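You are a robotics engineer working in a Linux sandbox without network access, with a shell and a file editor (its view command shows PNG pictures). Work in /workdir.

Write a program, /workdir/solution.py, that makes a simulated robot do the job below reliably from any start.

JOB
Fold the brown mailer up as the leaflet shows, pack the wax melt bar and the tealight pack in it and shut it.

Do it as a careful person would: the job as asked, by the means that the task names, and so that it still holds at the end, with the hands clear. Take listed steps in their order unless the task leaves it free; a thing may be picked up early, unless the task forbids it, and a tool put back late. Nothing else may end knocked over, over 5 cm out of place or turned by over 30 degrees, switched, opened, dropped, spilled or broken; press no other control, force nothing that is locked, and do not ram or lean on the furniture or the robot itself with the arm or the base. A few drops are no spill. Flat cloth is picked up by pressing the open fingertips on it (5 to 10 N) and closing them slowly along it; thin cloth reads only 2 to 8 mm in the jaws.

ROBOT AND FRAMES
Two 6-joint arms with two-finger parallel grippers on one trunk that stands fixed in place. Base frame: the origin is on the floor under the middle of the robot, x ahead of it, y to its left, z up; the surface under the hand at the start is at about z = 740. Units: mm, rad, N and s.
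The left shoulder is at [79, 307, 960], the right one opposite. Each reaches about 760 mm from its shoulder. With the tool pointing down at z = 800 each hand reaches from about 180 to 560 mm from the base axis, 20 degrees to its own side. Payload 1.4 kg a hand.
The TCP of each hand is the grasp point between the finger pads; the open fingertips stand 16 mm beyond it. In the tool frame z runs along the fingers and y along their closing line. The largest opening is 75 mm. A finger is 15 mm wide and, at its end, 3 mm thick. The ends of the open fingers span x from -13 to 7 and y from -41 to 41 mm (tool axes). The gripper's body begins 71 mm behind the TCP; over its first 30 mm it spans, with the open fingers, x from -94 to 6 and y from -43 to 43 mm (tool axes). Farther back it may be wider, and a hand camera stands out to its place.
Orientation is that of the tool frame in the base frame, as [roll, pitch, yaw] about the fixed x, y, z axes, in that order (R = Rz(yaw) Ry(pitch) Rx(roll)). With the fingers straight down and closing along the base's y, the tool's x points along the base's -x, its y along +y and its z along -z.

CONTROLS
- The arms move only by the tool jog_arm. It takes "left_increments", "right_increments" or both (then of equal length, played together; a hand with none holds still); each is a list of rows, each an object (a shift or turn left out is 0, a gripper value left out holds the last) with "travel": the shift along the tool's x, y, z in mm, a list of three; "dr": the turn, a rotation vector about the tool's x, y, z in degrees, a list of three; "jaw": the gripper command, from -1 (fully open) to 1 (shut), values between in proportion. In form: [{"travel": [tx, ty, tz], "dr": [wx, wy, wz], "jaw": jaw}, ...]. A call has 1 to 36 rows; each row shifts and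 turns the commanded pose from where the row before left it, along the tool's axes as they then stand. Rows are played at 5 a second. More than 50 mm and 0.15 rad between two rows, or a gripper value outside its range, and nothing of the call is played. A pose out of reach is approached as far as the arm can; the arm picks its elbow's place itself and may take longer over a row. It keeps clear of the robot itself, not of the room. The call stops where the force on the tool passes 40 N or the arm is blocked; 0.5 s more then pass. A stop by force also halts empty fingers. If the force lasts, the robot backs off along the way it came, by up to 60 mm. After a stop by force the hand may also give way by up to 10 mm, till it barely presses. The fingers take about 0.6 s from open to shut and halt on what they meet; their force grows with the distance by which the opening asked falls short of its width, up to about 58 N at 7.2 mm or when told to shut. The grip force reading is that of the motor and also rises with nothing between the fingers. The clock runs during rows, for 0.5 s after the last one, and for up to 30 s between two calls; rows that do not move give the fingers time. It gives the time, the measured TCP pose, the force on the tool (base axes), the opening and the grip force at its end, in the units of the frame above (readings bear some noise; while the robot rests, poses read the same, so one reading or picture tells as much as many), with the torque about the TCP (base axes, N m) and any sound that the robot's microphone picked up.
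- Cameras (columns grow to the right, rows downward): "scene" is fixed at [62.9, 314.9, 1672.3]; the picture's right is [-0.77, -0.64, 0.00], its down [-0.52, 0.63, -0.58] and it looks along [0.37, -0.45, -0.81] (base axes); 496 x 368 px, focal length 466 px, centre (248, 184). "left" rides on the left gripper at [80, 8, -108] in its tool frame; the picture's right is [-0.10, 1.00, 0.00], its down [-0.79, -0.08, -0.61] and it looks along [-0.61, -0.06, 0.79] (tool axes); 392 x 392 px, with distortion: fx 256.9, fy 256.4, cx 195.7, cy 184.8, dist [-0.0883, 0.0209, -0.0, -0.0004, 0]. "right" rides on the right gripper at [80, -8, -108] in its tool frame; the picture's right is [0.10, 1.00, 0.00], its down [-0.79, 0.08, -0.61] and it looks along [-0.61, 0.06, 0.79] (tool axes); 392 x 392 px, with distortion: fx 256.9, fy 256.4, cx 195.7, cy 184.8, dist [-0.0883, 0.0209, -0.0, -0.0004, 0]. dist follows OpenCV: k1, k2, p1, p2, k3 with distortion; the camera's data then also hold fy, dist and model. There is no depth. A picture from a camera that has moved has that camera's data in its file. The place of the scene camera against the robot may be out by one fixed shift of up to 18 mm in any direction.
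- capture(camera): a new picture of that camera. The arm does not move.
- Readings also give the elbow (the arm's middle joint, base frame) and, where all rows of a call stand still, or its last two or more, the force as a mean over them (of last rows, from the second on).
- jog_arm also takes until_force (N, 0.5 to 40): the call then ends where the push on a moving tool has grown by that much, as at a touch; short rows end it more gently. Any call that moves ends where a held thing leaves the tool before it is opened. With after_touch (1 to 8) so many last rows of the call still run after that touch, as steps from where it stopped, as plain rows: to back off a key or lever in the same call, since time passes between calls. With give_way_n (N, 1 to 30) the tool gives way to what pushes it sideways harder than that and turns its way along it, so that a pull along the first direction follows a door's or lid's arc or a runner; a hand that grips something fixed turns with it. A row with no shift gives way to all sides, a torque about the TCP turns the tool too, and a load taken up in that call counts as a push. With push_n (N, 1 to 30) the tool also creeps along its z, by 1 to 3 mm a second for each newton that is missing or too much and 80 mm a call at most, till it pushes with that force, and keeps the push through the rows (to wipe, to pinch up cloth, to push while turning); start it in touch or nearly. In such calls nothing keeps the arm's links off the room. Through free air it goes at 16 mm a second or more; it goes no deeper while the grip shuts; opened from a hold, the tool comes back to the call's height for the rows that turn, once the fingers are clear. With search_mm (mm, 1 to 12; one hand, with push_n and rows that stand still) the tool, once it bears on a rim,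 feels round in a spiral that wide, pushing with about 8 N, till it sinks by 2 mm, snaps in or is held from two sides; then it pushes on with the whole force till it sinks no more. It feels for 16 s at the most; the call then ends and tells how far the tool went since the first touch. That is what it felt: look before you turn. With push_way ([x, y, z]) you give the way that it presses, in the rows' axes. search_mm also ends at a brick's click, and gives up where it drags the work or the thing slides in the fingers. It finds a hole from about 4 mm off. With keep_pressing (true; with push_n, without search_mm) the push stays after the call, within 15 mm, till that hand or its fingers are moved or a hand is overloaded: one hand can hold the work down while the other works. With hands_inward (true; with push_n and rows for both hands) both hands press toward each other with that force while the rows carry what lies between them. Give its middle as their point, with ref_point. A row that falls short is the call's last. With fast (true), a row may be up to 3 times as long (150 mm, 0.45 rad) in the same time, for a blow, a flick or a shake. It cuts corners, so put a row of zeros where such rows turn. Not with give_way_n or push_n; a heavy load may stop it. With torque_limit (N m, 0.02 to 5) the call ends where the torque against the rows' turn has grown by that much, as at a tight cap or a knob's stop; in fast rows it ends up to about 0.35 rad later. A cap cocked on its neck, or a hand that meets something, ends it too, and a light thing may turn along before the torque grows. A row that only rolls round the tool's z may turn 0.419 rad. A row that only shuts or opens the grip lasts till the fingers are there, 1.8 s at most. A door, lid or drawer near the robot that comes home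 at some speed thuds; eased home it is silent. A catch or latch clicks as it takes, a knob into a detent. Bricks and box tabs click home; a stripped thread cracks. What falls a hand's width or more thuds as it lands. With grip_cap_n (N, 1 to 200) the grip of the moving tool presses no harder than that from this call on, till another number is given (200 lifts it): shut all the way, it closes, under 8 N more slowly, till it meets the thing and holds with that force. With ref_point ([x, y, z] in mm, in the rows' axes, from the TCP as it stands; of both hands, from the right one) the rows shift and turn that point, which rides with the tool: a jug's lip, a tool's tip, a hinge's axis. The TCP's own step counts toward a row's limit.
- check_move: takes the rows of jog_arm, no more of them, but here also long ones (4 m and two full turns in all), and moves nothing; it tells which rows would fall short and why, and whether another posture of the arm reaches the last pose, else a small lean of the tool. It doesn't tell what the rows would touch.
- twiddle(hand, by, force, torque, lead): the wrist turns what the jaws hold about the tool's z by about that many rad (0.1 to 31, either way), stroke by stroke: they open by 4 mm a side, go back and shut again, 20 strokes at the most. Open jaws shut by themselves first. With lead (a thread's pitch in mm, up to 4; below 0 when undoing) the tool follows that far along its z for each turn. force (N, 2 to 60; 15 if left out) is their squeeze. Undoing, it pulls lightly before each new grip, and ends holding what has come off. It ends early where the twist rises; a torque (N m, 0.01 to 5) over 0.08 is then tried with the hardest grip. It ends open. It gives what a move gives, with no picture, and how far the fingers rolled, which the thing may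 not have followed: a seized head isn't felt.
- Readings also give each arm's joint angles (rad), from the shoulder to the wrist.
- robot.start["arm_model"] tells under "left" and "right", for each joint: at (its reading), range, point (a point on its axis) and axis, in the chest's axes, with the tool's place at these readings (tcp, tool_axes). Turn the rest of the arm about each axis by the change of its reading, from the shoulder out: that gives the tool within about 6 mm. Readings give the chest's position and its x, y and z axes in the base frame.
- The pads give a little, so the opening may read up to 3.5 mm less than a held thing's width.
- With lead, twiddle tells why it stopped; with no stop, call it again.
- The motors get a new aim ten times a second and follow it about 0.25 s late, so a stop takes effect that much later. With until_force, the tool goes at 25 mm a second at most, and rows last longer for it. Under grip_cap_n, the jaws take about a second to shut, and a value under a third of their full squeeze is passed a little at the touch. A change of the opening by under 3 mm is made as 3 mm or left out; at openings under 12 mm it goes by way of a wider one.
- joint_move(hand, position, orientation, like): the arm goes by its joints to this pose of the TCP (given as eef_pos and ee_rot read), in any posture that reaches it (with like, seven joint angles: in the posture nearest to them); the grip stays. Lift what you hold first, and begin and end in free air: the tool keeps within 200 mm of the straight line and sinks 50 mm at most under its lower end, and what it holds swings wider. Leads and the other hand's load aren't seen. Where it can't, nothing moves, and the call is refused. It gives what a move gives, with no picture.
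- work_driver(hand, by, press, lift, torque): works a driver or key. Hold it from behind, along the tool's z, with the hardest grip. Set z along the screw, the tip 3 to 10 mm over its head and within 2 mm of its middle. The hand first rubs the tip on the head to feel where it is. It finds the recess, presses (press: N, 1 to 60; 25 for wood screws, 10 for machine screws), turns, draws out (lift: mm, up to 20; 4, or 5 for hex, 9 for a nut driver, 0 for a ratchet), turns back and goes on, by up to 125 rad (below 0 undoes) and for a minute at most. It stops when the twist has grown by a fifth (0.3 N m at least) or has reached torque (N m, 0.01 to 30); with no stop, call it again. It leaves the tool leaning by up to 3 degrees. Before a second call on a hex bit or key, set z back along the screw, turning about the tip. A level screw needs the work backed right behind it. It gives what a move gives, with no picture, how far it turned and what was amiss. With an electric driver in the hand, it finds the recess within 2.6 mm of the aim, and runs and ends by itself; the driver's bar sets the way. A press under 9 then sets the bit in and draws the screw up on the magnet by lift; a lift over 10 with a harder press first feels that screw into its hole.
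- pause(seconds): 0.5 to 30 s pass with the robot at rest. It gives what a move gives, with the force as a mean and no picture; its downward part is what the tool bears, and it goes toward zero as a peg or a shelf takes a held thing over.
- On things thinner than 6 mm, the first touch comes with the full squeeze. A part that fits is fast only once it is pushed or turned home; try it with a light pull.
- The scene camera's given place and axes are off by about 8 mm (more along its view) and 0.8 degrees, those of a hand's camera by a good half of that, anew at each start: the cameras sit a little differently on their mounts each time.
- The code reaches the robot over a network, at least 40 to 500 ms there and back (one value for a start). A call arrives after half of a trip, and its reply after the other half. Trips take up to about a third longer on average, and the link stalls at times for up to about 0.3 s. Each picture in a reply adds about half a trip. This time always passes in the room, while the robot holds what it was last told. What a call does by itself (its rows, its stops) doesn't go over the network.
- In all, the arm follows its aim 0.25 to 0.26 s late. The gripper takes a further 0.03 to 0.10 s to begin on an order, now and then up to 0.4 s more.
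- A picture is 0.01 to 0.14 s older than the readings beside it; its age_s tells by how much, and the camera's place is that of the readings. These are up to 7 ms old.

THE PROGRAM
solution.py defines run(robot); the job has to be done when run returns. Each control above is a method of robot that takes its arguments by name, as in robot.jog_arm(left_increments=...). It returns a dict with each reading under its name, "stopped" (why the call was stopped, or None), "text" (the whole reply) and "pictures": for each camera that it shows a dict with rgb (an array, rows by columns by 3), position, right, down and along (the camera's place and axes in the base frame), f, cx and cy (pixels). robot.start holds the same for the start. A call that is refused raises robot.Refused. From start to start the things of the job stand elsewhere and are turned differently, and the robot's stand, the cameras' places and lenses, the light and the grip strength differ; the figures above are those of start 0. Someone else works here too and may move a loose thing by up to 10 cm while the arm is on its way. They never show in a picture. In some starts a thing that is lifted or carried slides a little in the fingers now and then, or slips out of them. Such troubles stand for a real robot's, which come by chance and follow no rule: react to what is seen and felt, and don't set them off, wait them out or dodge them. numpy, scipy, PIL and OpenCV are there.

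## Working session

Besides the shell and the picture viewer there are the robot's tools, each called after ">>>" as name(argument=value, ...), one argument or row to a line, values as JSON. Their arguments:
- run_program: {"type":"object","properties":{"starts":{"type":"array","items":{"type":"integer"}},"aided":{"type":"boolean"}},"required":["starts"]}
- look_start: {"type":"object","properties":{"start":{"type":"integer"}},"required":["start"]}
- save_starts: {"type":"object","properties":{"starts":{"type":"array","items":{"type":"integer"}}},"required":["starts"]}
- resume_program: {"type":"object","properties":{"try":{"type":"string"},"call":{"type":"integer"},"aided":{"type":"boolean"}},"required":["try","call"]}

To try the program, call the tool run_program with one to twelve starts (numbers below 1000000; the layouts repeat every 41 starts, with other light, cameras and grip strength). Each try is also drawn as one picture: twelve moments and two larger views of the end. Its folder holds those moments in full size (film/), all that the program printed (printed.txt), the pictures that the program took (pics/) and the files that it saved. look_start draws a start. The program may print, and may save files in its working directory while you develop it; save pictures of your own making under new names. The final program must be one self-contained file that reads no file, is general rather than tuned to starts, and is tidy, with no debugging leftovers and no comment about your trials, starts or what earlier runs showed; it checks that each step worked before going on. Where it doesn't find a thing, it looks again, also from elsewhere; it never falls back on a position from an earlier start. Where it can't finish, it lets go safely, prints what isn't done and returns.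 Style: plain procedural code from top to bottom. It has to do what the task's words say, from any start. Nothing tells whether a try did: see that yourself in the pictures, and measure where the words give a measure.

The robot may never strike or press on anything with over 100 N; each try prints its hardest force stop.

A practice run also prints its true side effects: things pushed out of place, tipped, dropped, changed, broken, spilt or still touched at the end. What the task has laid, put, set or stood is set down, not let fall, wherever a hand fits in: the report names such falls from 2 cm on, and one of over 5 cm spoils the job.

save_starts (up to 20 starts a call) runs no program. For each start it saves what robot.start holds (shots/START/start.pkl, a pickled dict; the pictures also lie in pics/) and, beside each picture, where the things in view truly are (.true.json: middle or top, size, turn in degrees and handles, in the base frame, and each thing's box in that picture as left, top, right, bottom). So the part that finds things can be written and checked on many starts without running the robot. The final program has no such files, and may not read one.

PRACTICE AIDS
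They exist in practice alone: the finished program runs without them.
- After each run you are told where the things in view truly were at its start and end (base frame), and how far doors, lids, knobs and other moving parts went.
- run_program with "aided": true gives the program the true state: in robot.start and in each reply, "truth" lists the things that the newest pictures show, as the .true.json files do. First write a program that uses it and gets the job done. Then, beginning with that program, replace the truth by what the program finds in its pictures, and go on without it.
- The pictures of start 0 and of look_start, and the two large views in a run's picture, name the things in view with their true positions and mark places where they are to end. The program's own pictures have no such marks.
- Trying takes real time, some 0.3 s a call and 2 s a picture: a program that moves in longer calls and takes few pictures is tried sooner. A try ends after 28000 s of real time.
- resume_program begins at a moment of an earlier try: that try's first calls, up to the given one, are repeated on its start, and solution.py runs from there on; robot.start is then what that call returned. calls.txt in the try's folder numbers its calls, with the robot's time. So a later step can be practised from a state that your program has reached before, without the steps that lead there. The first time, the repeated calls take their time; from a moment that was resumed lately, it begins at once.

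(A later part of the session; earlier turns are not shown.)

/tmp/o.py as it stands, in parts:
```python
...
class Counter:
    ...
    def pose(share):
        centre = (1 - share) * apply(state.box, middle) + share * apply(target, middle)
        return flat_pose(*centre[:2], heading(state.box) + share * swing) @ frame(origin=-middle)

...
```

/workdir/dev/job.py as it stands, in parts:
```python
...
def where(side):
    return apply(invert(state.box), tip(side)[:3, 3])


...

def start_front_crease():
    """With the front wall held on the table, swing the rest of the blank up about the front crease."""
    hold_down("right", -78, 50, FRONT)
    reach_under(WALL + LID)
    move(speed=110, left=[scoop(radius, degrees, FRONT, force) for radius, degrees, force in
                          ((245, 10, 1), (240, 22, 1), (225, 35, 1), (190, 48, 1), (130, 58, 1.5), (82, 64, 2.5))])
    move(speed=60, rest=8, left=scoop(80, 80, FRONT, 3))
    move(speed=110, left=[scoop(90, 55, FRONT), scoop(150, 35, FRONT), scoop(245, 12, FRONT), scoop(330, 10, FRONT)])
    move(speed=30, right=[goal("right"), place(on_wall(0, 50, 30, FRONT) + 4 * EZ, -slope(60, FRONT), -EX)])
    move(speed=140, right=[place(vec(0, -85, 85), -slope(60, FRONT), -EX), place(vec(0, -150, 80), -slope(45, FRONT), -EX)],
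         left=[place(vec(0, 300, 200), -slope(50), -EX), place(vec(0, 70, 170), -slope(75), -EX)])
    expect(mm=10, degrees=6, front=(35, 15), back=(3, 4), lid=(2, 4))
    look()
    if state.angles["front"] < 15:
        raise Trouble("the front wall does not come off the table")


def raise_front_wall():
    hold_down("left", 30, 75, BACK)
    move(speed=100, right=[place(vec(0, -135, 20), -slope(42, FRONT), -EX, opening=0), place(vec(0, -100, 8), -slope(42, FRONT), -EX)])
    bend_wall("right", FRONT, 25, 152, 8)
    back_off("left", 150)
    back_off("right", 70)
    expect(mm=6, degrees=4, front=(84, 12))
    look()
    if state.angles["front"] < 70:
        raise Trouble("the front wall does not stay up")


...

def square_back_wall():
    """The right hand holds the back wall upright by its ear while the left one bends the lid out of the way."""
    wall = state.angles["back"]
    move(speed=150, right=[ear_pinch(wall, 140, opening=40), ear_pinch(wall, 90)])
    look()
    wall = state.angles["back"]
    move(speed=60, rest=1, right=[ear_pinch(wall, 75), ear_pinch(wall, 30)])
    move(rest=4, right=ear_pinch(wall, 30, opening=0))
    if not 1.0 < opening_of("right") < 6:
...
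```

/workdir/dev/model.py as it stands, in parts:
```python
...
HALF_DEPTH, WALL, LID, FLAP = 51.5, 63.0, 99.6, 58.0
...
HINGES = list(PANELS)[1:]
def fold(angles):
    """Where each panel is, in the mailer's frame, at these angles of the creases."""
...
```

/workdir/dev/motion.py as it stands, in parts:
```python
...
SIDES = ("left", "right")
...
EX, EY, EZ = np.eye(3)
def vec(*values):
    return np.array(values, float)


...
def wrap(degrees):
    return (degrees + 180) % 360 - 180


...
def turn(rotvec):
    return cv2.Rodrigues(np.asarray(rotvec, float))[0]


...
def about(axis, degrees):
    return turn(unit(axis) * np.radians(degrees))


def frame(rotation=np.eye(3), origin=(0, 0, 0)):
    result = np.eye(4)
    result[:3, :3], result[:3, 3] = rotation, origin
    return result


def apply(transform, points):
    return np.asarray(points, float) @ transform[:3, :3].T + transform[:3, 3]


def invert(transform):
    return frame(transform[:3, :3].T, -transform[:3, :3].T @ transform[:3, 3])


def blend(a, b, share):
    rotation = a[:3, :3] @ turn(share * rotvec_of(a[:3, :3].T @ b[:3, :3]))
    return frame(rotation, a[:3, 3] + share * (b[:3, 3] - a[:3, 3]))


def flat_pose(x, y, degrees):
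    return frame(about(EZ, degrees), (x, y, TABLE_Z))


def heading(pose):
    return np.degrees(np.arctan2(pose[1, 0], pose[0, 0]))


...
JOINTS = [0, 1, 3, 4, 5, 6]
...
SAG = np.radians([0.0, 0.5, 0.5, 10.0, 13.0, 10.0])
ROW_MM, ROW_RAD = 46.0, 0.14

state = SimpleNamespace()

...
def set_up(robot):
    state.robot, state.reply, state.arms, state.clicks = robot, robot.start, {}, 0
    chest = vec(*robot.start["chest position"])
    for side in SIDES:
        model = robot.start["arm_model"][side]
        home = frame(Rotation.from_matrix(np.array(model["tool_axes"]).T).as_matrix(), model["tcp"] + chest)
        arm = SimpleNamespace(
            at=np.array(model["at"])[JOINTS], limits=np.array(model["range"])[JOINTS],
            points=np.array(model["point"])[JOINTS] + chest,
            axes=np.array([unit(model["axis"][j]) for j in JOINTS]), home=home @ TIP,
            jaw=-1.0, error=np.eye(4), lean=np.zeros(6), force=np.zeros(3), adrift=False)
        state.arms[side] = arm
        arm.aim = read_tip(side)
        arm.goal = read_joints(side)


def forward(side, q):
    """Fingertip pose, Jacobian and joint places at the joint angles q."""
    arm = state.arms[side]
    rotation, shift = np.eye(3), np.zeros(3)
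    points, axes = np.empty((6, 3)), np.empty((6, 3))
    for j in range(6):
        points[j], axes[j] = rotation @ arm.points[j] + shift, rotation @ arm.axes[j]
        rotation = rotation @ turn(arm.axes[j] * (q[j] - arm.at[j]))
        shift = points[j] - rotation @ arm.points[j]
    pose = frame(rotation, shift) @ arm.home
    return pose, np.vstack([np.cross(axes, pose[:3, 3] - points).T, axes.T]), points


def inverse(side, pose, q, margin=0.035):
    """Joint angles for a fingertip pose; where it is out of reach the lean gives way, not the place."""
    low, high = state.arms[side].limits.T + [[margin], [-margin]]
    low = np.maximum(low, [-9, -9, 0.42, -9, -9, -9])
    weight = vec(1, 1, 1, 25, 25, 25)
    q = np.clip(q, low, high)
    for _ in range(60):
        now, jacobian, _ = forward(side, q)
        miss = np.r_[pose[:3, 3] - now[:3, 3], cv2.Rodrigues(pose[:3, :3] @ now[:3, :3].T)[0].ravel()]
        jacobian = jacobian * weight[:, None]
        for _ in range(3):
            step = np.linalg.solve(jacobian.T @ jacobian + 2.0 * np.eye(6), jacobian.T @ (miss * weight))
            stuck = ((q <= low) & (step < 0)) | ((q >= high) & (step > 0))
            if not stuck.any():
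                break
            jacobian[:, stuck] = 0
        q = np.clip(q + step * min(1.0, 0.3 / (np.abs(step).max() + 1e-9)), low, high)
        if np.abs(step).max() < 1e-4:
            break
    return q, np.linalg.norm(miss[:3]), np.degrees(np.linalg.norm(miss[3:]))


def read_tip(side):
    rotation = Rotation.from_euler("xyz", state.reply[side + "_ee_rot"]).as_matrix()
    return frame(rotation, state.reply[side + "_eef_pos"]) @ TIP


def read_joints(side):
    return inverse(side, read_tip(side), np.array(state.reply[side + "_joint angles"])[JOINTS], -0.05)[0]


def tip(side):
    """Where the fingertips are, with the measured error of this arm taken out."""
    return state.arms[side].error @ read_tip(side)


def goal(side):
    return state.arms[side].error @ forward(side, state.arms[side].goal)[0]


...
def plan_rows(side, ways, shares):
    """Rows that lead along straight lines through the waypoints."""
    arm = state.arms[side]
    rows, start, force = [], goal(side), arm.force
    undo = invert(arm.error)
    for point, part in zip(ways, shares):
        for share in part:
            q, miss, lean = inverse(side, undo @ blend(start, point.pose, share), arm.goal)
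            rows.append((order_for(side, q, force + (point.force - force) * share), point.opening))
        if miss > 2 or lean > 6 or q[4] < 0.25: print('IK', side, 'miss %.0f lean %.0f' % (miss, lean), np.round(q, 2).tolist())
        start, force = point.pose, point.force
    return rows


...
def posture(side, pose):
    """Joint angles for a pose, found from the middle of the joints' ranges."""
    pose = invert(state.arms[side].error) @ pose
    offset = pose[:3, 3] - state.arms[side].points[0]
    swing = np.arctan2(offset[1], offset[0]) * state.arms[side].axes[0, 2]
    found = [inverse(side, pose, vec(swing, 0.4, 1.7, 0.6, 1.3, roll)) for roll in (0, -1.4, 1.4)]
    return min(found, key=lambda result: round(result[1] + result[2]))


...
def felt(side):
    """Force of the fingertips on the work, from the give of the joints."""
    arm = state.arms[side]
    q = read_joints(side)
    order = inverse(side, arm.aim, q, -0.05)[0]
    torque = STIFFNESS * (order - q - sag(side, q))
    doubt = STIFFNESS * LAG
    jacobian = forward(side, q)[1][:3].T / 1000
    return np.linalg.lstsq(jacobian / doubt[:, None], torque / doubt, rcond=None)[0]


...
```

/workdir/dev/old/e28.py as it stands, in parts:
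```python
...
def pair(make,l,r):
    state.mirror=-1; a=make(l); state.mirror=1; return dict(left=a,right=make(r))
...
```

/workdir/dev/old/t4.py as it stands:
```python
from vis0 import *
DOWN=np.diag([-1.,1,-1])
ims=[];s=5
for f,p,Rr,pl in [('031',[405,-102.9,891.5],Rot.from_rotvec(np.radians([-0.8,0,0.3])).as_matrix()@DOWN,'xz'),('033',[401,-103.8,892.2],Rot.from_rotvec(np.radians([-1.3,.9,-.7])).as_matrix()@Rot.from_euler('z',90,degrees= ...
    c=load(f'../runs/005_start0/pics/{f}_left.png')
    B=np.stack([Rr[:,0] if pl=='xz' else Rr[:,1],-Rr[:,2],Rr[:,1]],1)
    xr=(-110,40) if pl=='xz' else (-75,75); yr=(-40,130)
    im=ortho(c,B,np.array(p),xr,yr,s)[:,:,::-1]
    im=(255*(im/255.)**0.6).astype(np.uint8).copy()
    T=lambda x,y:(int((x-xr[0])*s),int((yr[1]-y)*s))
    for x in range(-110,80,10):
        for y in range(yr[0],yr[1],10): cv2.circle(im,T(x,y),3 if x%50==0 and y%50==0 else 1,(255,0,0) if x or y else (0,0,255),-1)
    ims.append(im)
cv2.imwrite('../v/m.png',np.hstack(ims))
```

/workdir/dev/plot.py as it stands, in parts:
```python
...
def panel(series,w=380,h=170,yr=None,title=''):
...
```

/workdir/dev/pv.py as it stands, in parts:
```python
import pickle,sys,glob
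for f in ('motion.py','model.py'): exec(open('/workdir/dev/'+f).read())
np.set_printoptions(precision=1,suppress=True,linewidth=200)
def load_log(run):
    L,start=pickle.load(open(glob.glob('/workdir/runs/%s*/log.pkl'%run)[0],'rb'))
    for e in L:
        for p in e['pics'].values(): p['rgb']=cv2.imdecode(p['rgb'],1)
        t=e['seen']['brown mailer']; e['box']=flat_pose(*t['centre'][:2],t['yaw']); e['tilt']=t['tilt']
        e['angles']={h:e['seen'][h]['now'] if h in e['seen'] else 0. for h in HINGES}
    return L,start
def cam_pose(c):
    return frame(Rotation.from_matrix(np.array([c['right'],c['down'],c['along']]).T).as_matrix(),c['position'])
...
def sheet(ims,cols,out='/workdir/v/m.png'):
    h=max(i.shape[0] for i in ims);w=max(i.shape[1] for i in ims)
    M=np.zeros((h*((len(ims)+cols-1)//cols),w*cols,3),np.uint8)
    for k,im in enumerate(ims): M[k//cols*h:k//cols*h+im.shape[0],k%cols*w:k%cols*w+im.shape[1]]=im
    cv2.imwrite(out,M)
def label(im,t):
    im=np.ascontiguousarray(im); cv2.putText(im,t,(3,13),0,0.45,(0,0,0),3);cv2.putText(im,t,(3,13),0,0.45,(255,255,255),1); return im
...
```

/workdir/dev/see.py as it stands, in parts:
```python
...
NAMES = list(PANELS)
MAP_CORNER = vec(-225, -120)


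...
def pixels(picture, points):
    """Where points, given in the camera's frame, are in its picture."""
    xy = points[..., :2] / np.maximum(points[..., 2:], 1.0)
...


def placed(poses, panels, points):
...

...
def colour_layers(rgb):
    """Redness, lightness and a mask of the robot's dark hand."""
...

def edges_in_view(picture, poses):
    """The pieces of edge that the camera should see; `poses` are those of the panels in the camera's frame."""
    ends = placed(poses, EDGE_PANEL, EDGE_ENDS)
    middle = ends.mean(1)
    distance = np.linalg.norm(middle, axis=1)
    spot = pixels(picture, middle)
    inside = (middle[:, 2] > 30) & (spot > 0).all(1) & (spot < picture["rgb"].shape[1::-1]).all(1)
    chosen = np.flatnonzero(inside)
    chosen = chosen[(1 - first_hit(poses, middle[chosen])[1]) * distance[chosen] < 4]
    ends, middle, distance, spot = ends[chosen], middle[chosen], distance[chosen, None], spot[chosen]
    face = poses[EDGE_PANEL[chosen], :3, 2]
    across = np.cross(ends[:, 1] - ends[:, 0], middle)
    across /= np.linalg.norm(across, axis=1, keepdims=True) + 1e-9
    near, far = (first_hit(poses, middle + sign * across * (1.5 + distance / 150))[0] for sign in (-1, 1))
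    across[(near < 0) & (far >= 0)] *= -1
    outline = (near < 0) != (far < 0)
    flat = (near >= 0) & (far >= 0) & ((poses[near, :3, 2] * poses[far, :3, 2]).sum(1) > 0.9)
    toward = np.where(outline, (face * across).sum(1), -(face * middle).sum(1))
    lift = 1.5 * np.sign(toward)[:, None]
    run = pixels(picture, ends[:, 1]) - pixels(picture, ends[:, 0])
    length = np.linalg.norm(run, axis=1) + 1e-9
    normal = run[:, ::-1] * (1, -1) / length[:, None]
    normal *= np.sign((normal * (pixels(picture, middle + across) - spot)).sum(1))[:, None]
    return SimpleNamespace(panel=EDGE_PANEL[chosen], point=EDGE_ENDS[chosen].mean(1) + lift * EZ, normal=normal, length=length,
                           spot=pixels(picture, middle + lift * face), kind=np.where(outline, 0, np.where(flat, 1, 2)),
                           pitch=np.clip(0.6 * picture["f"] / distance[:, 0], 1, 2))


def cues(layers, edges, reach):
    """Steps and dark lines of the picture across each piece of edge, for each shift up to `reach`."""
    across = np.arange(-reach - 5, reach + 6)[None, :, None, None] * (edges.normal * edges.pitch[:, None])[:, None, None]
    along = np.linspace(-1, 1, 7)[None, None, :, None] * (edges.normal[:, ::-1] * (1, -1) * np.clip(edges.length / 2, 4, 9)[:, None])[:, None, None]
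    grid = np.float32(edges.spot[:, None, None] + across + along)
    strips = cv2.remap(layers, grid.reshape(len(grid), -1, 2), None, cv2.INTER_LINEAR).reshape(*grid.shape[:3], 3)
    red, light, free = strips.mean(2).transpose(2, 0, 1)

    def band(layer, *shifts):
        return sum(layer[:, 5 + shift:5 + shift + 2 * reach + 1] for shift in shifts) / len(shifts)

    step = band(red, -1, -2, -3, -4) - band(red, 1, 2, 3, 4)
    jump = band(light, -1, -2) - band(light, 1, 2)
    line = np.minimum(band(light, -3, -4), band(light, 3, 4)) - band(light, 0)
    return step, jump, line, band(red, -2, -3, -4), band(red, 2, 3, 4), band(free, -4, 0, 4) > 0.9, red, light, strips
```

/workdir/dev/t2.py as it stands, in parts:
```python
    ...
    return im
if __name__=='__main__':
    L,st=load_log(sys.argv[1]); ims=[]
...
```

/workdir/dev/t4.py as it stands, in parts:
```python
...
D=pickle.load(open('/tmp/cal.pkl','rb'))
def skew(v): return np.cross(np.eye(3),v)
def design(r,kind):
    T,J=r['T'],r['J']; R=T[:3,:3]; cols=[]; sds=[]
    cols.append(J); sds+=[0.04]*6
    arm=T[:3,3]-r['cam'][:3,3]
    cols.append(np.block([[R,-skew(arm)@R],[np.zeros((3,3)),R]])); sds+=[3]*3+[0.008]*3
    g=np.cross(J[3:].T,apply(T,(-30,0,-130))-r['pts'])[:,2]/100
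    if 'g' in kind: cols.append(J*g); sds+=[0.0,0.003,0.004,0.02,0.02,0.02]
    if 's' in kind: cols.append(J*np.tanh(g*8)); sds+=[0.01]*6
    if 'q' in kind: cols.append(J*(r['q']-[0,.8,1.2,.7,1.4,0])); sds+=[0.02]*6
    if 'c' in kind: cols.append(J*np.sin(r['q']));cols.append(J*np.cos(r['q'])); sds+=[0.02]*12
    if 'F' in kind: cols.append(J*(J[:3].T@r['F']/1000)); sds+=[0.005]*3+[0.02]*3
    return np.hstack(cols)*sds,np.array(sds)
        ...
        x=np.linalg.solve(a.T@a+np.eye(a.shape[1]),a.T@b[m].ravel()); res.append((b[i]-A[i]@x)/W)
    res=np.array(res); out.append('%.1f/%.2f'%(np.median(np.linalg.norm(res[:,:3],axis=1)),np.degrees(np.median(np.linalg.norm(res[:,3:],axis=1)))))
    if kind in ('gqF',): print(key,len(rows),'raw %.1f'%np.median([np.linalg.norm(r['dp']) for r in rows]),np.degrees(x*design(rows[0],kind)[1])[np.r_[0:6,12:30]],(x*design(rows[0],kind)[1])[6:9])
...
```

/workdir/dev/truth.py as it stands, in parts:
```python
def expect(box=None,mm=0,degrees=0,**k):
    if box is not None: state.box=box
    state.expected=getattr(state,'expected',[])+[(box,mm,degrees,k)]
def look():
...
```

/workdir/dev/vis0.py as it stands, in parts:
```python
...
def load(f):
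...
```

```bash
cd /workdir/dev; cat > t5.py <<'E'
s=open('t4.py').read(); exec(s[:s.index('def design')])
def design(r,js,ts,bs,fs=0):
    T,J=r['T'],r['J']; R=T[:3,:3]; Z=np.zeros((3,3))
    arm=T[:3,3]-r['cam'][:3,3]; sh=T[:3,3]-r['pts'][0]
    g=np.cross(J[3:].T,apply(T,(-30,0,-130))-r['pts'])[:,2]/1000*np.array([0,20,15,8,8,8])
    tau=J[:3].T@r['F']/1000
    cols=[J*js,np.block([[R*3,-skew(arm)@R*.008],[Z,R*.008]]),np.vstack([Z,R*ts]),np.block([[np.eye(3)*bs*300,-skew(sh)*bs],[Z,np.eye(3)*bs]]),np.vstack([Z,np.eye(3)*ts*(bs>0)]),
          J*(np.tanh((g+tau)/0.1))*fs, J*(g+tau)*np.array([.003]*3+[.02]*3)*(fs>0)]
    return np.hstack(cols)
for args in ((.08,0,0),(.01,.06,0),(.08,.06,0),(.08,0,.02),(.08,.06,.02),(.08,0,0,.005),(.08,0,0,.01)):
  out=[];ll=0
  for key,rows in D.items():
    rows=[r for i,r in enumerate(rows) if i==0 or np.abs(r['q']-rows[i-1]['q']).max()>0.1]
    W=np.r_[[1/2.5]*3,[1/0.009]*3]
    A=np.array([design(r,*args)*W[:,None] for r in rows]); b=np.array([np.r_[r['dp'],r['dr']]*W for r in rows])
    res=[]; a=A.reshape(-1,A.shape[2]); K=a@a.T+np.eye(len(a)); ll+=b.ravel()@np.linalg.solve(K,b.ravel())+np.linalg.slogdet(K)[1]
    for i in range(len(rows)):
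        m=np.arange(len(rows))!=i; a=A[m].reshape(-1,A.shape[2])
        x=np.linalg.solve(a.T@a+np.eye(a.shape[1]),a.T@b[m].ravel()); res.append((b[i]-A[i]@x)/W)
    res=np.array(res); out.append('%.1f/%.2f'%(np.median(np.linalg.norm(res[:,:3],axis=1)),np.degrees(np.median(np.linalg.norm(res[:,3:],axis=1)))))
  print(args,*out,round(ll))
E
python3 t5.py
```

```text
(0.08, 0, 0) 2.1/0.77 6.4/0.73 6.7/0.92 7.2/1.20 2.9/0.68 2.9/0.90 1086
(0.01, 0.06, 0) 2.4/0.66 6.5/0.91 7.3/1.66 7.3/1.21 3.1/0.71 3.3/0.91 1248
(0.08, 0.06, 0) 2.1/0.76 6.7/0.72 6.6/0.95 7.6/1.22 2.9/0.69 2.9/0.91 1123
(0.08, 0, 0.02) 2.7/0.81 4.5/0.90 3.1/0.81 7.0/1.10 3.0/0.61 3.3/0.87 980
(0.08, 0.06, 0.02) 3.2/0.91 4.5/0.88 2.6/0.80 7.8/1.24 3.5/0.59 3.5/0.93 1067
(0.08, 0, 0, 0.005) 2.3/0.71 6.0/0.84 5.4/0.96 6.1/1.14 2.9/0.69 2.9/0.97 1081
(0.08, 0, 0, 0.01) 2.3/0.71 5.8/0.91 5.3/0.99 6.0/1.16 2.9/0.67 3.0/0.98 1092
```

```bash
cd /workdir/dev; cat > t5.py <<'E'
s=open('t4.py').read(); exec(s[:s.index('def design')])
def design(r,js=.08,bt=0,br=0,wr=0,fl=0,gr=0,bl=0,gain=0,mt=3):
    T,J=r['T'],r['J']; R=T[:3,:3]; Z=np.zeros((3,3)); I=np.eye(3)
    arm=T[:3,3]-r['cam'][:3,3]; sh=T[:3,3]-r['pts'][0]
    g=np.cross(J[3:].T,apply(T,(-30,0,-130))-r['pts'])[:,2]/1000*np.array([0,20,15,8,8,8])
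    tau=J[:3].T@r['F']/1000; c=np.array([.003]*3+[.02]*3)
    cols=[J*js*np.array([.3,.6,1,1,.6,.6]),np.block([[R*mt,-skew(arm)@R*.008],[Z,R*.008]]),np.block([[I*bt,-skew(sh)*br],[Z,I*br]]),np.vstack([Z,I*wr]),
          J*np.tanh((g+tau)/0.1)*bl, J*tau*c*fl,J*g*c*gr,J*(r['q']-[0,.6,1.6,.7,1.3,0])*gain]
    return np.hstack(cols)
for args in ({},dict(bt=6),dict(br=.02),dict(wr=.02),dict(gain=.02),dict(fl=1),dict(gr=1),dict(bl=.005),dict(mt=6),dict(bt=6,fl=1),dict(bt=6,fl=1,gain=.015),dict(bt=6,fl=1,br=.01),dict(bt=6,fl=1,gr=1),dict(bt=6,fl=1,bl=.004)):
  out=[];ll=0
  for key,rows in D.items():
    rows=[r for i,r in enumerate(rows) if i==0 or np.abs(r['q']-rows[i-1]['q']).max()>0.1]
    W=np.r_[[1/2.5]*3,[1/0.009]*3]
    A=np.array([design(r,**args)*W[:,None] for r in rows]); b=np.array([np.r_[r['dp'],r['dr']]*W for r in rows])
    res=[]; a=A.reshape(-1,A.shape[2]); K=a@a.T+np.eye(len(a)); ll+=b.ravel()@np.linalg.solve(K,b.ravel())+np.linalg.slogdet(K)[1]
    for i in range(len(rows)):
        m=np.arange(len(rows))!=i; a=A[m].reshape(-1,A.shape[2])
        x=np.linalg.solve(a.T@a+np.eye(a.shape[1]),a.T@b[m].ravel()); res.append((b[i]-A[i]@x)/W)
    res=np.array(res); out.append('%.1f/%.2f'%(np.median(np.linalg.norm(res[:,:3],axis=1)),np.degrees(np.median(np.linalg.norm(res[:,3:],axis=1)))))
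    if args==dict(bt=6,fl=1): out[-1]+=str((x[12:15]*6).round())
  print(args,*out,round(ll))
E
python3 t5.py
```

```text
{} 2.1/0.77 6.3/0.73 6.6/0.92 7.2/1.21 2.9/0.68 2.9/0.90 1061
{'bt': 6} 3.4/0.71 4.6/0.93 3.1/0.78 6.6/1.10 3.1/0.65 3.3/0.88 946
{'br': 0.02} 2.7/0.89 6.5/0.72 6.4/0.90 7.3/1.29 2.7/0.63 3.1/0.89 1072
{'wr': 0.02} 1.9/0.89 7.0/0.86 5.9/0.74 8.0/1.13 2.8/0.57 3.2/0.91 1041
{'gain': 0.02} 3.2/0.80 5.9/1.12 4.1/1.09 6.4/1.27 3.4/0.73 3.2/0.93 1075
{'fl': 1} 2.3/0.69 5.8/0.88 6.4/0.92 5.6/1.25 2.5/0.69 2.8/0.95 1053
{'gr': 1} 2.5/0.77 6.3/0.71 6.1/0.93 7.2/1.30 3.1/0.73 3.1/0.85 1064
{'bl': 0.005} 2.3/0.72 6.7/0.71 6.3/0.91 7.0/1.26 2.9/0.68 2.6/0.92 1061
{'mt': 6} 2.3/0.75 6.9/0.73 6.5/0.95 7.6/1.27 3.0/0.69 3.0/0.90 1062
{'bt': 6, 'fl': 1} 3.8/0.66[-4. -4. -6.] 3.9/0.96[11. -0.  2.] 3.1/0.78[-14.  -2.   4.] 6.1/0.99[11. -7. -4.] 3.0/0.68[-5. -3.  1.] 2.6/0.95[-3.  0.  1.] 947
{'bt': 6, 'fl': 1, 'gain': 0.015} 3.0/0.70 3.8/0.87 2.8/0.73 5.5/1.18 2.8/0.65 2.8/0.86 968
{'bt': 6, 'fl': 1, 'br': 0.01} 3.2/0.73 3.8/0.99 3.1/0.79 6.2/0.95 2.8/0.53 3.1/0.87 942
{'bt': 6, 'fl': 1, 'gr': 1} 3.8/0.72 3.6/0.92 2.7/0.79 6.1/0.92 2.8/0.60 3.0/0.88 945
{'bt': 6, 'fl': 1, 'bl': 0.004} 3.6/0.70 3.9/0.97 3.0/0.77 6.0/1.00 3.1/0.68 2.7/0.96 953
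```

```bash
cd /workdir/dev; python3 - <<'E'
s=open('motion.py').read()
s=s.replace('''jaw=-1.0, error=np.eye(4), lean''','''jaw=-1.0, error=NO_ERROR, lean''')
s=s.replace('''ROW_MM, ROW_RAD = 46.0, 0.14
''','''ROW_MM, ROW_RAD = 46.0, 0.14
NO_ERROR = np.zeros(9)
''')
s=s.replace('''def forward(side, q):
    """Fingertip pose, Jacobian and joint places at the joint angles q."""
    arm = state.arms[side]
    rotation, shift = np.eye(3), np.zeros(3)
''','''def forward(side, q, error=NO_ERROR):
    """Fingertip pose, Jacobian and joint places at the readings q; an arm's error is six angles and a shift."""
    arm = state.arms[side]
    rotation, shift, q = np.eye(3), error[6:], q + error[:6]
''')
s=s.replace("def inverse(side, pose, q, margin=0.035):","def inverse(side, pose, q, error=NO_ERROR, margin=0.035):")
s=s.replace("now, jacobian, _ = forward(side, q)","now, jacobian, _ = forward(side, q, error)")
s=s.replace('''[JOINTS], -0.05)[0]''','''[JOINTS], margin=-0.05)[0]''').replace("inverse(side, arm.aim, q, -0.05)","inverse(side, arm.aim, q, margin=-0.05)")
s=s.replace("return state.arms[side].error @ read_tip(side)","return forward(side, read_joints(side), state.arms[side].error)[0]")
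s=s.replace("return state.arms[side].error @ forward(side, state.arms[side].goal)[0]","return forward(side, state.arms[side].goal, state.arms[side].error)[0]")
s=s.replace("    undo = invert(arm.error)\n","").replace("inverse(side, undo @ blend(start, point.pose, share), arm.goal)","inverse(side, blend(start, point.pose, share), arm.goal, arm.error)")
s=s.replace('''    pose = invert(state.arms[side].error) @ pose
    offset = pose[:3, 3] - state.arms[side].points[0]
    swing = np.arctan2(offset[1], offset[0]) * state.arms[side].axes[0, 2]
    found = [inverse(side, pose, vec(swing, 0.4, 1.7, 0.6, 1.3, roll)) for roll in (0, -1.4, 1.4)]''','''    arm = state.arms[side]
    offset = pose[:3, 3] - arm.points[0]
    swing = np.arctan2(offset[1], offset[0]) * arm.axes[0, 2]
    found = [inverse(side, pose, vec(swing, 0.4, 1.7, 0.6, 1.3, roll), arm.error) for roll in (0, -1.4, 1.4)]''')
open('motion.py','w').write(s)
s=open('see.py').read()
a=s.index("def cues(")
s=s[:a]+'''def likeness(layers, edges, reach):
    """How much more the picture looks like each piece of edge than like anything else, at each shift across it."""
    across = np.arange(-reach - 4, reach + 5)[:, None, None] * (edges.normal * edges.pitch[:, None])[:, None, None]
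    along = np.linspace(-1, 1, 7)[:, None] * (edges.normal[:, ::-1] * (1, -1) * np.clip(edges.length / 2, 4, 9)[:, None])[:, None, None]
    grid = np.float32(edges.spot[:, None, None] + across + along)
    strips = cv2.remap(layers, grid.reshape(len(grid), -1, 2), None, cv2.INTER_LINEAR).reshape(*grid.shape[:3], 3)
    red, light, free = strips.mean(2).transpose(2, 0, 1)

    def band(layer, *shifts):
        return sum(layer[:, 4 + shift:5 + shift + 2 * reach] for shift in shifts) / len(shifts)

    step = band(red, -1, -2, -3, -4) - band(red, 1, 2, 3, 4)
    jump = band(light, -1, -2) - band(light, 1, 2)
    line = np.minimum(band(light, -3, -4), band(light, 3, 4)) - band(light, 0)
    odds = np.choose(edges.kind[:, None], [
        2.2 * np.tanh(step / 0.06) + 1.2 * np.tanh(abs(jump) / 0.08) - 1.6,
        3.0 * np.tanh(line / 0.04) - 1.2,
        2.0 * np.tanh(np.maximum(abs(jump) / 0.12, line / 0.06)) - 1.2,
        4.0 * np.tanh(-jump / 0.6) - 1.5])
    card = edges.kind[:, None] != FINGER
    open_view = (band(free, -4, 0, 4) > 0.9) | ~card
    return np.float32(np.exp((odds - 3 * (card & (band(red, -2, -3, -4) < 0.12))) * open_view)), open_view[:, reach]


def climb(odds, weight, slopes, centre, starts, blurs):
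    """From many starts, the likeliest parameters; they are scaled to be standard normal beforehand."""
    width, guess = odds.shape[1], starts
    for blur in blurs:
        table = np.log(0.3 + 0.7 * cv2.GaussianBlur(odds, (0, 1), blur, borderType=cv2.BORDER_REFLECT))
        rise = np.gradient(table, axis=1) * weight[:, None]
        pace = np.linalg.inv(np.eye(len(centre)) + slopes.T @ (slopes * (0.5 * weight / (blur ** 2 + 1))[:, None]))
        for _ in range(8):
            shift = np.clip((guess - centre) @ slopes.T + width // 2, 0, width - 1.001)
            cell, rest = shift.astype(int) + width * np.arange(len(odds)), shift % 1
            guess = guess + ((rise.take(cell) * (1 - rest) + rise.take(cell + 1) * rest) @ slopes - guess) @ pace
        match = table.take(cell) * (1 - rest) + table.take(cell + 1) * rest
        order = np.argsort(0.5 * (guess ** 2).sum(1) - match @ weight)[:max(1, len(guess) // 3)]
        guess = guess[order]
    return guess[0], match[order[0]]


def align(picture, layers, belief, moving, poses_at, edges_of=edges_in_view):
    """Fit the edges to a picture. `poses_at` gives the parts' poses in the camera's frame; it depends on `moving`."""
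    root = np.linalg.cholesky(belief.spread + 1e-12 * np.eye(len(belief.mean)))
    steps = 0.02 * np.sqrt(np.diag(belief.spread))[moving] + 1e-9
    guess, random = np.zeros(len(root)), np.random.default_rng(0)
    for reach, count, blurs in ((48, 250, (6, 4, 2.5, 1.5, 1)), (16, 20, (2.5, 1.5, 1)), (6, 1, (1, 0.7))):
        now = belief.mean + root @ guess
        edges = edges_of(picture, poses_at(now))
        if len(edges.kind) < 12:
            return belief

        def shifts(values):
            return (pixels(picture, placed(poses_at(values), edges.panel, edges.point)) * edges.normal).sum(1) / edges.pitch

        rest = shifts(now)
        slopes = np.array([(shifts(now + step * axis) - rest) / step for step, axis in zip(steps, np.eye(len(now))[moving])]).T @ root[moving]
        odds, open_view = likeness(layers, edges, reach)
        weight = np.minimum(edges.length, 12) / 24
        starts = guess + random.normal(size=(count, len(guess))) * np.linspace(0, reach / 40, count)[:, None]
        guess, match = climb(odds, weight, slopes, guess, starts, blurs)
    trust = 0.3 * weight * (match > 0.3)
    spread = root @ np.linalg.inv(np.eye(len(root)) + slopes.T @ (slopes * trust[:, None])) @ root.T
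    return SimpleNamespace(mean=belief.mean + root @ guess, spread=(spread + spread.T) / 2, seen=belief.seen + weight @ open_view,
                           score=belief.score + match @ weight - 0.5 * guess @ guess)


def belief_of(mean, spread):
    return SimpleNamespace(mean=mean, spread=spread, score=0.0, seen=0.0)


def given_pose(picture):
    axes = np.array([picture["right"], picture["down"], picture["along"]]).T
    return frame(Rotation.from_matrix(axes).as_matrix(), picture["position"])


def finger_edges(picture, poses):
    """The outline of the open fingertips."""
    outline = np.array([(-25, 37.5, -20), (-5, 37.5, 0), (5.5, 37.5, 0), (5.5, 39.3, 0), (7, 40.5, -10), (7, 42.3, -20), (7, 44.3, -30)])
    marks = np.concatenate([np.linspace(a, b, 3, endpoint=False) for a, b in zip(outline, outline[1:])])
    ends = np.concatenate([np.stack([marks[:-1], marks[1:]], 1), np.stack([marks[1:], marks[:-1]], 1) * (1, -1, 1)])
    spots = pixels(picture, apply(poses[0], ends))
    run = spots[:, 1] - spots[:, 0]
    ones = np.ones(len(ends), int)
    return SimpleNamespace(panel=0 * ones, point=ends.mean(1), spot=spots.mean(1), length=12 * ones, pitch=ones, kind=FINGER * ones,
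                           normal=run[:, ::-1] * (1, -1) / np.linalg.norm(run, axis=1, keepdims=True))


def find_mount(side, picture):
    """Where a hand's camera truly sits, from the open fingertips in its picture."""
    mount = invert(read_tip(side)) @ given_pose(picture)

    def corrected(values):
        return mount @ frame(turn(values[:3]), values[3:])

    found = align(picture, colour_layers(picture["rgb"]), belief_of(np.zeros(6), np.diag([0.008] * 3 + [3.0] * 3) ** 2),
                  np.arange(6), lambda values: invert(corrected(values))[None], finger_edges)
    return corrected(found.mean), found
'''
s=s.replace("MAP_CORNER = vec(-225, -120)","MAP_CORNER = vec(-225, -120)\nOUTLINE, CREASE, CORNER, FINGER = range(4)").replace("np.where(outline, 0, np.where(flat, 1, 2))","np.where(outline, OUTLINE, np.where(flat, CREASE, CORNER))")
open('see.py','w').write(s)
E
cat > t6.py <<'E'
exec(open('pv.py').read()); exec(open('see.py').read())
class R: pass
ims=[]; out=[]
for n in range(40):
    st=pickle.load(open('/workdir/shots/%d/start.pkl'%n,'rb')); r=R(); r.start=st; set_up(r)
    for side in SIDES:
        p=st['pictures'][side]; M,f=find_mount(side,p); M0=invert(read_tip(side))@cam_pose(p)
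        out.append(np.r_[f.score,f.seen,(M0@invert(M))[:3,3]])
        if n in (3,8,14,22,35,36):
            e=finger_edges(p,invert(M)[None]); c=e.spot.mean(0).round().astype(int)
            im=cv2.resize(p['rgb'][c[1]-25:c[1]+30,c[0]-100:c[0]+100,::-1],None,fx=2,fy=2,interpolation=cv2.INTER_CUBIC)
            for u in e.spot: cv2.circle(im,tuple(((u-c+[100,25]+.5)*2).astype(int)),1,(0,255,0),-1)
            ims.append(im)
out=np.array(out); print(np.sort(out[:,0])); print(out[::2].mean(0),out[1::2].mean(0),out.std(0))
sheet(ims,3)
E
python3 t6.py
```

```text
[ 0.8  3.5  4.4  6.8  8.8  9.8 10.8 11.6 12.2 12.3 12.4 12.7 12.7 12.8 13.9 14.1 14.9 15.4 15.5 15.8 15.8 16.1 16.2 16.7 17.6 18.4 18.5 18.5 18.8 19.2 19.3 19.3 19.8 20.5 20.6 20.7 20.8 20.8 20.9
 20.9 21.  21.1 21.3 21.3 21.6 21.7 21.7 21.8 21.8 22.  22.3 22.3 22.4 22.5 22.5 22.8 22.8 23.  23.1 23.1 23.3 23.3 23.4 23.4 23.5 23.9 24.  24.5 24.6 24.6 24.8 24.8 25.3 25.4 25.5 25.6 25.6 26.
 27.1 27.9]
[20.1 17.   0.9 -0.2 -1.4] [18.4 17.   0.8 -1.6 -1.2] [5.7 0.  3.8 2.7 4.2]
```

View /workdir/v/m.png

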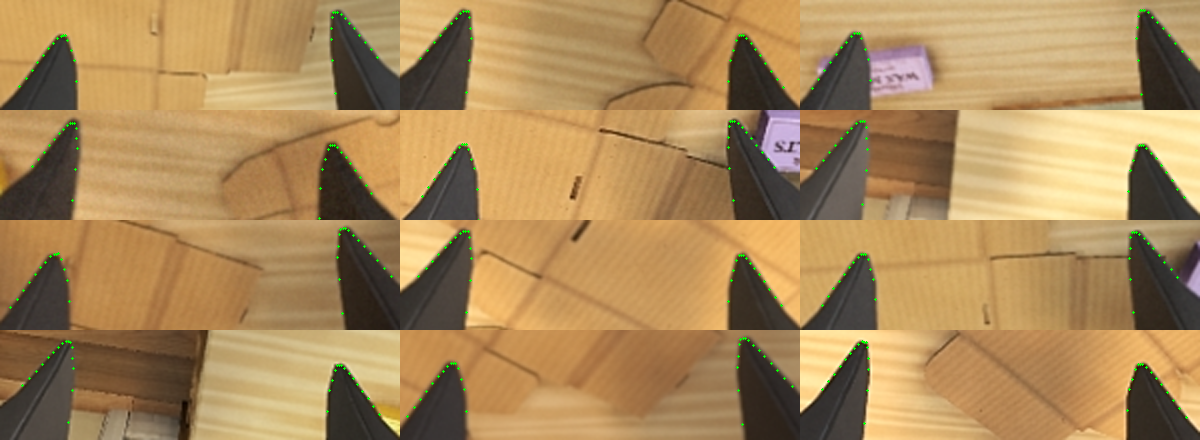

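```bash
cd /workdir/dev; cat > track.py <<'E'

# ---------------------------------------------------------------- keeping track of the mailer and the hands
# One vector holds what is not known exactly: the mailer's x, y and heading, its tilt about the back crease, the
# angles of its creases, a steady and a wandering part of each arm's error, and the error of the scene camera.

TILT = 3
SLOT = {name: 4 + k for k, name in enumerate(HINGES)}
STEADY = {"left": np.arange(20, 29), "right": np.arange(29, 38)}
WANDER = {"left": np.arange(38, 47), "right": np.arange(47, 56)}
SCENE = np.arange(56, 62)
WANDER_SIZE = np.r_[np.radians([0.25, 0.25, 0.25, 0.6, 0.5, 0.5]), 1.5, 1.5, 2.0]


def start_tracking():
    spread = np.zeros((62, 62))
    spread[SCENE, SCENE] = vec(0.012, 0.012, 0.012, 10, 10, 14) ** 2
    for side in SIDES:
        steady = np.diag(np.r_[np.radians([1.5, 3, 4.5, 4.5, 2.5, 2.5]), 10, 10, 10] ** 2)
        at_tip = np.hstack([forward(side, read_joints(side))[1][:3], np.eye(3)])
        gain = steady @ at_tip.T @ np.linalg.inv(at_tip @ steady @ at_tip.T + 8 ** 2 * np.eye(3))
        spread[np.ix_(STEADY[side], STEADY[side])] = steady - gain @ at_tip @ steady
        spread[WANDER[side], WANDER[side]] = WANDER_SIZE ** 2
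        state.arms[side].last_seen = np.zeros(9)
    state.belief = belief_of(np.zeros(62), spread)


def assume(belief, slots, values, doubts):
    """The belief with some of its values set anew."""
    mean, spread = belief.mean.copy(), belief.spread.copy()
    mean[slots], spread[slots], spread[:, slots] = values, 0, 0
    spread[slots, slots] = np.square(doubts)
    return belief_of(mean, spread)


def expect(box=None, mm=0, degrees=0, tilt=(0, 0.7), **creases):
    """Note what the last moves should have done; a crease is given as (angle or None for unchanged, doubt)."""
    belief = assume(state.belief, TILT, *tilt)
    if box is not None:
        belief.mean[:3] = *box[:2, 3], heading(box)
    belief.spread[:3, :3] += np.diag([mm, mm, degrees]) ** 2
    for name, (angle, doubt) in creases.items():
        belief = assume(belief, SLOT[name], belief.mean[SLOT[name]] if angle is None else angle, doubt)
    adopt(belief)


def adopt(belief):
    state.belief, state.box = belief, flat_pose(*belief.mean[:3])
    state.angles = {name: belief.mean[slot] for name, slot in SLOT.items()}
    for side in SIDES:
        state.arms[side].error = belief.mean[STEADY[side]] + belief.mean[WANDER[side]]


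def panel_poses(values):
    angles = {name: values[slot] + values[TILT] * (name == "back") for name, slot in SLOT.items()}
    rotation, hinge = about(-EX, values[TILT]), HALF_DEPTH * EY
    return flat_pose(*values[:3]) @ frame(rotation, hinge - rotation @ hinge) @ np.array(list(fold(angles).values()))


def take_view(camera):
    picture = state.robot.capture(camera=camera)["pictures"][camera]
    view = SimpleNamespace(camera=camera, picture=picture, layers=colour_layers(picture["rgb"]))
    if camera in SIDES:
        arm, view.joints = state.arms[camera], read_joints(camera)
        now = np.r_[view.joints, arm.force / 20]
        kept = np.exp(-0.05 - np.linalg.norm(now - arm.last_seen) / 0.5)
        arm.last_seen, wander = now, WANDER[camera]
        for values in (state.belief.mean, state.belief.spread, state.belief.spread.T):
            values[wander] *= kept
        state.belief.spread[wander, wander] += (1 - kept ** 2) * WANDER_SIZE ** 2
    return view


def camera_pose(view, values):
    if view.camera == "scene":
        return given_pose(view.picture) @ frame(turn(values[SCENE[:3]]), values[SCENE[3:]])
    error = values[STEADY[view.camera]] + values[WANDER[view.camera]]
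    return forward(view.camera, view.joints, error)[0] @ state.arms[view.camera].mount


def fit(views, belief):
    belief = belief_of(belief.mean, belief.spread)
    for view in views:
        own = SCENE if view.camera == "scene" else np.r_[STEADY[view.camera], WANDER[view.camera]]
        belief = align(view.picture, view.layers, belief, np.r_[:20, own],
                       lambda values: invert(camera_pose(view, values)) @ panel_poses(values))
    return belief


def quality(belief):
    return belief.score / (belief.seen + 20)


def likely_places(view, count=3):
    """Search the whole table for the mailer's outline, as it is folded now."""
    values, found = state.belief.mean.copy(), []
    to_camera = invert(camera_pose(view, values))
    red = cv2.blur(view.layers[..., 0], (3, 3))
    shifts = np.array([(x, y, 0) for x in range(-150, 171, 10) for y in range(-260, 221, 10)]) @ to_camera[:3, :3].T
    for degrees in range(-180, 180, 6):
        values[:3] = 420, 0, degrees
        poses = to_camera @ panel_poses(values)
        edges = edges_in_view(view.picture, poses, everywhere=True)
        rim = np.flatnonzero(edges.kind == OUTLINE)[::2]
        spots = pixels(view.picture, placed(poses, edges.panel[rim], edges.point[rim]) + shifts[:, None])
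        inner, outer = (cv2.remap(np.dstack([red, view.layers[..., 2]]), np.float32(spots + side * edges.normal[rim]), None, cv2.INTER_LINEAR)
                        for side in (-4, 4))
        score = (np.clip(inner[..., 0] - outer[..., 0], -0.06, 0.08) * inner[..., 1] * outer[..., 1]).sum(1)
        found.append((score.max(), *(shifts[score.argmax()] @ to_camera[:3, :3])[:2] + (420, 0), degrees))
    places = []
    for _, *place in sorted(found, reverse=True):
        if all(abs(wrap(place[2] - other[2])) > 15 for other in places):
            places.append(place)
    return places[:count]


def search(views):
    """The best fit, wherever on the table the mailer is."""
    fits = [fit(views[k:] + views[:k], assume(state.belief, [0, 1, 2], place, (25, 25, 5)))
            for k, view in enumerate(views) for place in likely_places(view)]
    return max(fits, key=lambda belief: belief.score)


def best_fit(views, unsure=()):
    """Fit the pictures from what is expected; each unsure crease is also tried at all other angles."""
    prior = state.belief
    prior.spread[:20, :20] += np.diag([1.2, 1.2, 0.6, 0.3] + [1.2] * 16) ** 2
    best = max(fit(views, prior), fit(views[::-1], prior), key=lambda belief: belief.score)
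    for name in unsure:
        trials = [assume(prior, SLOT[name], angle, 10) for angle in range(0, 125, 20)]
        trial, found = max(((trial, fit(views, trial)) for trial in trials), key=lambda pair: pair[1].score)
        if found.score > best.score + 2:
            prior, best = trial, found
    return best
E
python3 - <<'E'
s=open('see.py').read()
s=s.replace("def edges_in_view(picture, poses):","def edges_in_view(picture, poses, everywhere=False):")
s=s.replace("""    inside = (middle[:, 2] > 30) & (spot > 0).all(1) & (spot < picture["rgb"].shape[1::-1]).all(1)
    chosen = np.flatnonzero(inside)
""","""    inside = (spot > 0).all(1) & (spot < picture["rgb"].shape[1::-1]).all(1)
    chosen = np.flatnonzero((middle[:, 2] > 30) & (inside | everywhere))
""")
s=s.replace("return corrected(found.mean), found","return corrected(found.mean)")
open('see.py','w').write(s)
E
cat > replay.py <<'E'
exec(open('/workdir/dev/pv.py').read())
for f in ('see.py','track.py'): exec(open('/workdir/dev/'+f).read())
import time
class Fake:
    def capture(s,camera): return {'pictures':s.e['pics']}
def draw(view,values,s=1):
    e=edges_in_view(view.picture,invert(camera_pose(view,values))@panel_poses(values)); im=view.picture['rgb'][:,:,::-1].copy()
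    for p,k in zip(e.spot,e.kind): cv2.circle(im,(int(p[0]+.5),int(p[1]+.5)),1,((0,255,0),(255,0,0),(255,0,255))[k],-1)
    im=im[::-1,::-1] if view.camera!='scene' else im[:,52:444]
    return cv2.resize(im,None,fx=s,fy=s,interpolation=cv2.INTER_AREA)
ab=lambda n:''.join(w[0] for w in n.split()) if ' ' in n else n
def replay(run,show=()):
    L,st=load_log(run); r=Fake(); r.start=st; set_up(r); start_tracking(); ims=[]
    for side in SIDES: state.arms[side].mount=find_mount(side,st['pictures'][side])
    for k,e in enumerate(L):
        r.e=e; state.reply=e['reply']; t=time.time(); unsure=[]
        for side in SIDES: state.arms[side].force=e['force'][side]
        for box,mm,deg,c in e['expected']:
            expect(box,mm,deg,tilt=(4,5) if e['step'] in('start_front_crease','raise_front_wall','square_back_wall') else (0,.7),**c); unsure+=[n for n,v in c.items() if v[1]>=12]
        if k==0: views=[take_view(c) for c in ('scene','left','right')]; b=search(views)
        else: views=[take_view(c) for c in SIDES]; b=best_fit(views,unsure)
        adopt(b); m=b.mean; sd=np.sqrt(np.diag(b.spread))
        bad=' '.join('%s %.0f/%.0f~%.0f'%(ab(n),state.angles[n]+m[3]*(n=='back'),e['angles'][n],sd[SLOT[n]]) for n in HINGES if abs(state.angles[n]+m[3]*(n=='back')-e['angles'][n])>5 and e['seen'].get(n,{}).get('call',0)>e['call']-3)
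        print('%2d %-9s q%.2f d[%3.0f %3.0f %3.0f] t%.0f/%.0f %.0fs'%(k,e['step'][:9],quality(b),*(m[:2]-e['box'][:2,3]),wrap(m[2]-heading(e['box'])),m[3],e['tilt'],time.time()-t),bad)
        if k in show: ims+=[label(draw(v,m,.8),'%d %s'%(k,v.camera)) for v in views]
    if ims: sheet(ims,4)
if __name__=='__main__': replay(sys.argv[1],[int(a) for a in sys.argv[2:]])
E
python3 replay.py 086_start35 34 35 36 37 38 39
```

```text
 0 survey    q0.81 d[ -3   1   0] t0/0 5s 
 1 bring_bla q0.71 d[ -0   3  -0] t0/0 0s 
 2 bring_bla q0.57 d[ -5   3  -1] t-0/0 0s 
 3 bring_bla q0.60 d[ -3   2  -1] t0/0 0s 
 4 lift_lid  q0.65 d[ -5   2  -1] t0/0 0s 
 5 lift_lid  q0.74 d[ -3   1  -0] t-0/0 0s 
 6 crease_fl q0.65 d[ -3   1  -1] t0/0 2s 
 7 start_fro q0.72 d[ -1  -0  -1] t2/2 2s 
 8 raise_fro q0.32 d[ -0   1  -1] t14/14 2s back 24/14~1 lfe -0/-9~3 rfe 0/-9~3
 9 raise_bac q0.71 d[ -2   0  -0] t-0/0 0s lfe -0/-9~4 rfe -0/-9~3
10 raise_bac q0.53 d[ -2  -1  -0] t-0/0 0s lfe -0/-9~4 rfe -4/-9~2
11 turn_mail q0.43 d[ -2  -0  -0] t-0/0 0s lfe -0/-9~4
12 turn_mail q0.58 d[  0   1  -1] t-0/0 0s 
13 turn_mail q0.58 d[ -2   2  -1] t-0/0 0s lfe -2/-9~3
14 fold_righ q0.69 d[ -2  -0  -0] t0/0 0s 
15 fold_righ q0.69 d[ -2  -1  -0] t0/0 2s 
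16 fold_righ q0.66 d[ -1  -1  -1] t0/0 2s 
17 change_ha q0.59 d[ -2  -0   0] t0/0 0s 
18 fold_left q0.55 d[ -5  -0   0] t0/0 0s 
19 fold_left q0.56 d[ -4  -1  -0] t0/0 2s lt -5/-0~4
20 fold_left q0.57 d[ -3   1  -0] t0/0 2s lt -6/-0~4
21 raise_lef q0.57 d[ -3   0   0] t0/0 2s 
22 raise_lef q0.63 d[ -2   0  -1] t0/0 0s 
23 square_ba q0.49 d[ -0   1  -0] t0/5 0s 
24 square_ba q0.61 d[  3   0   0] t-0/0 0s 
25 square_ba q0.57 d[ -2  -0   1] t1/0 1s 
26 raise_rig q0.58 d[  2  -0  -1] t0/1 0s 
27 raise_rig q0.64 d[  2   1  -1] t0/0 1s 
28 roll_righ q0.42 d[  2  -0   0] t-0/0 0s 
29 pack_teal q0.34 d[  2  -1   0] t-0/0 0s 
30 pack_teal q0.36 d[  1  -1  -0] t0/0 0s 
31 pack_teal q0.44 d[  2  -2  -0] t-0/0 0s ri 94/99~3
32 pack_wax  q0.48 d[  2  -2  -0] t-0/0 0s ri 93/99~3
33 pack_wax  q-0.15 d[-12  18  14] t-0/0 0s 
34 pack_wax  q0.30 d[ -2   2   0] t-0/0 0s lt 86/81~3 rt 85/80~3 ri 92/99~3
35 crease_wi q0.52 d[ -1   2  -0] t-0/0 0s ri 94/99~3
36 crease_wi q0.61 d[  1   1  -1] t0/0 2s llw 64/57~6 ri 93/99~3
37 fold_wing q0.07 d[ 20  15  12] t0/0 3s llw 105/58~9 ri 93/99~4 rlw 98/56~10
38 shut_lid  q-0.28 d[ 15  18  11] t0/0 0s lid -28/-22~2 flap 65/56~2 llw 99/58~3 ri 93/99~4 rlw 97/56~4
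39 shut_lid  q-0.36 d[125   7  -1] t0/7 0s lid 88/2~2 flap 88/78~2 lt 82/91~3 li 95/89~4 llw 99/58~2 ro 85/90~2 rlw 97/54~2
```

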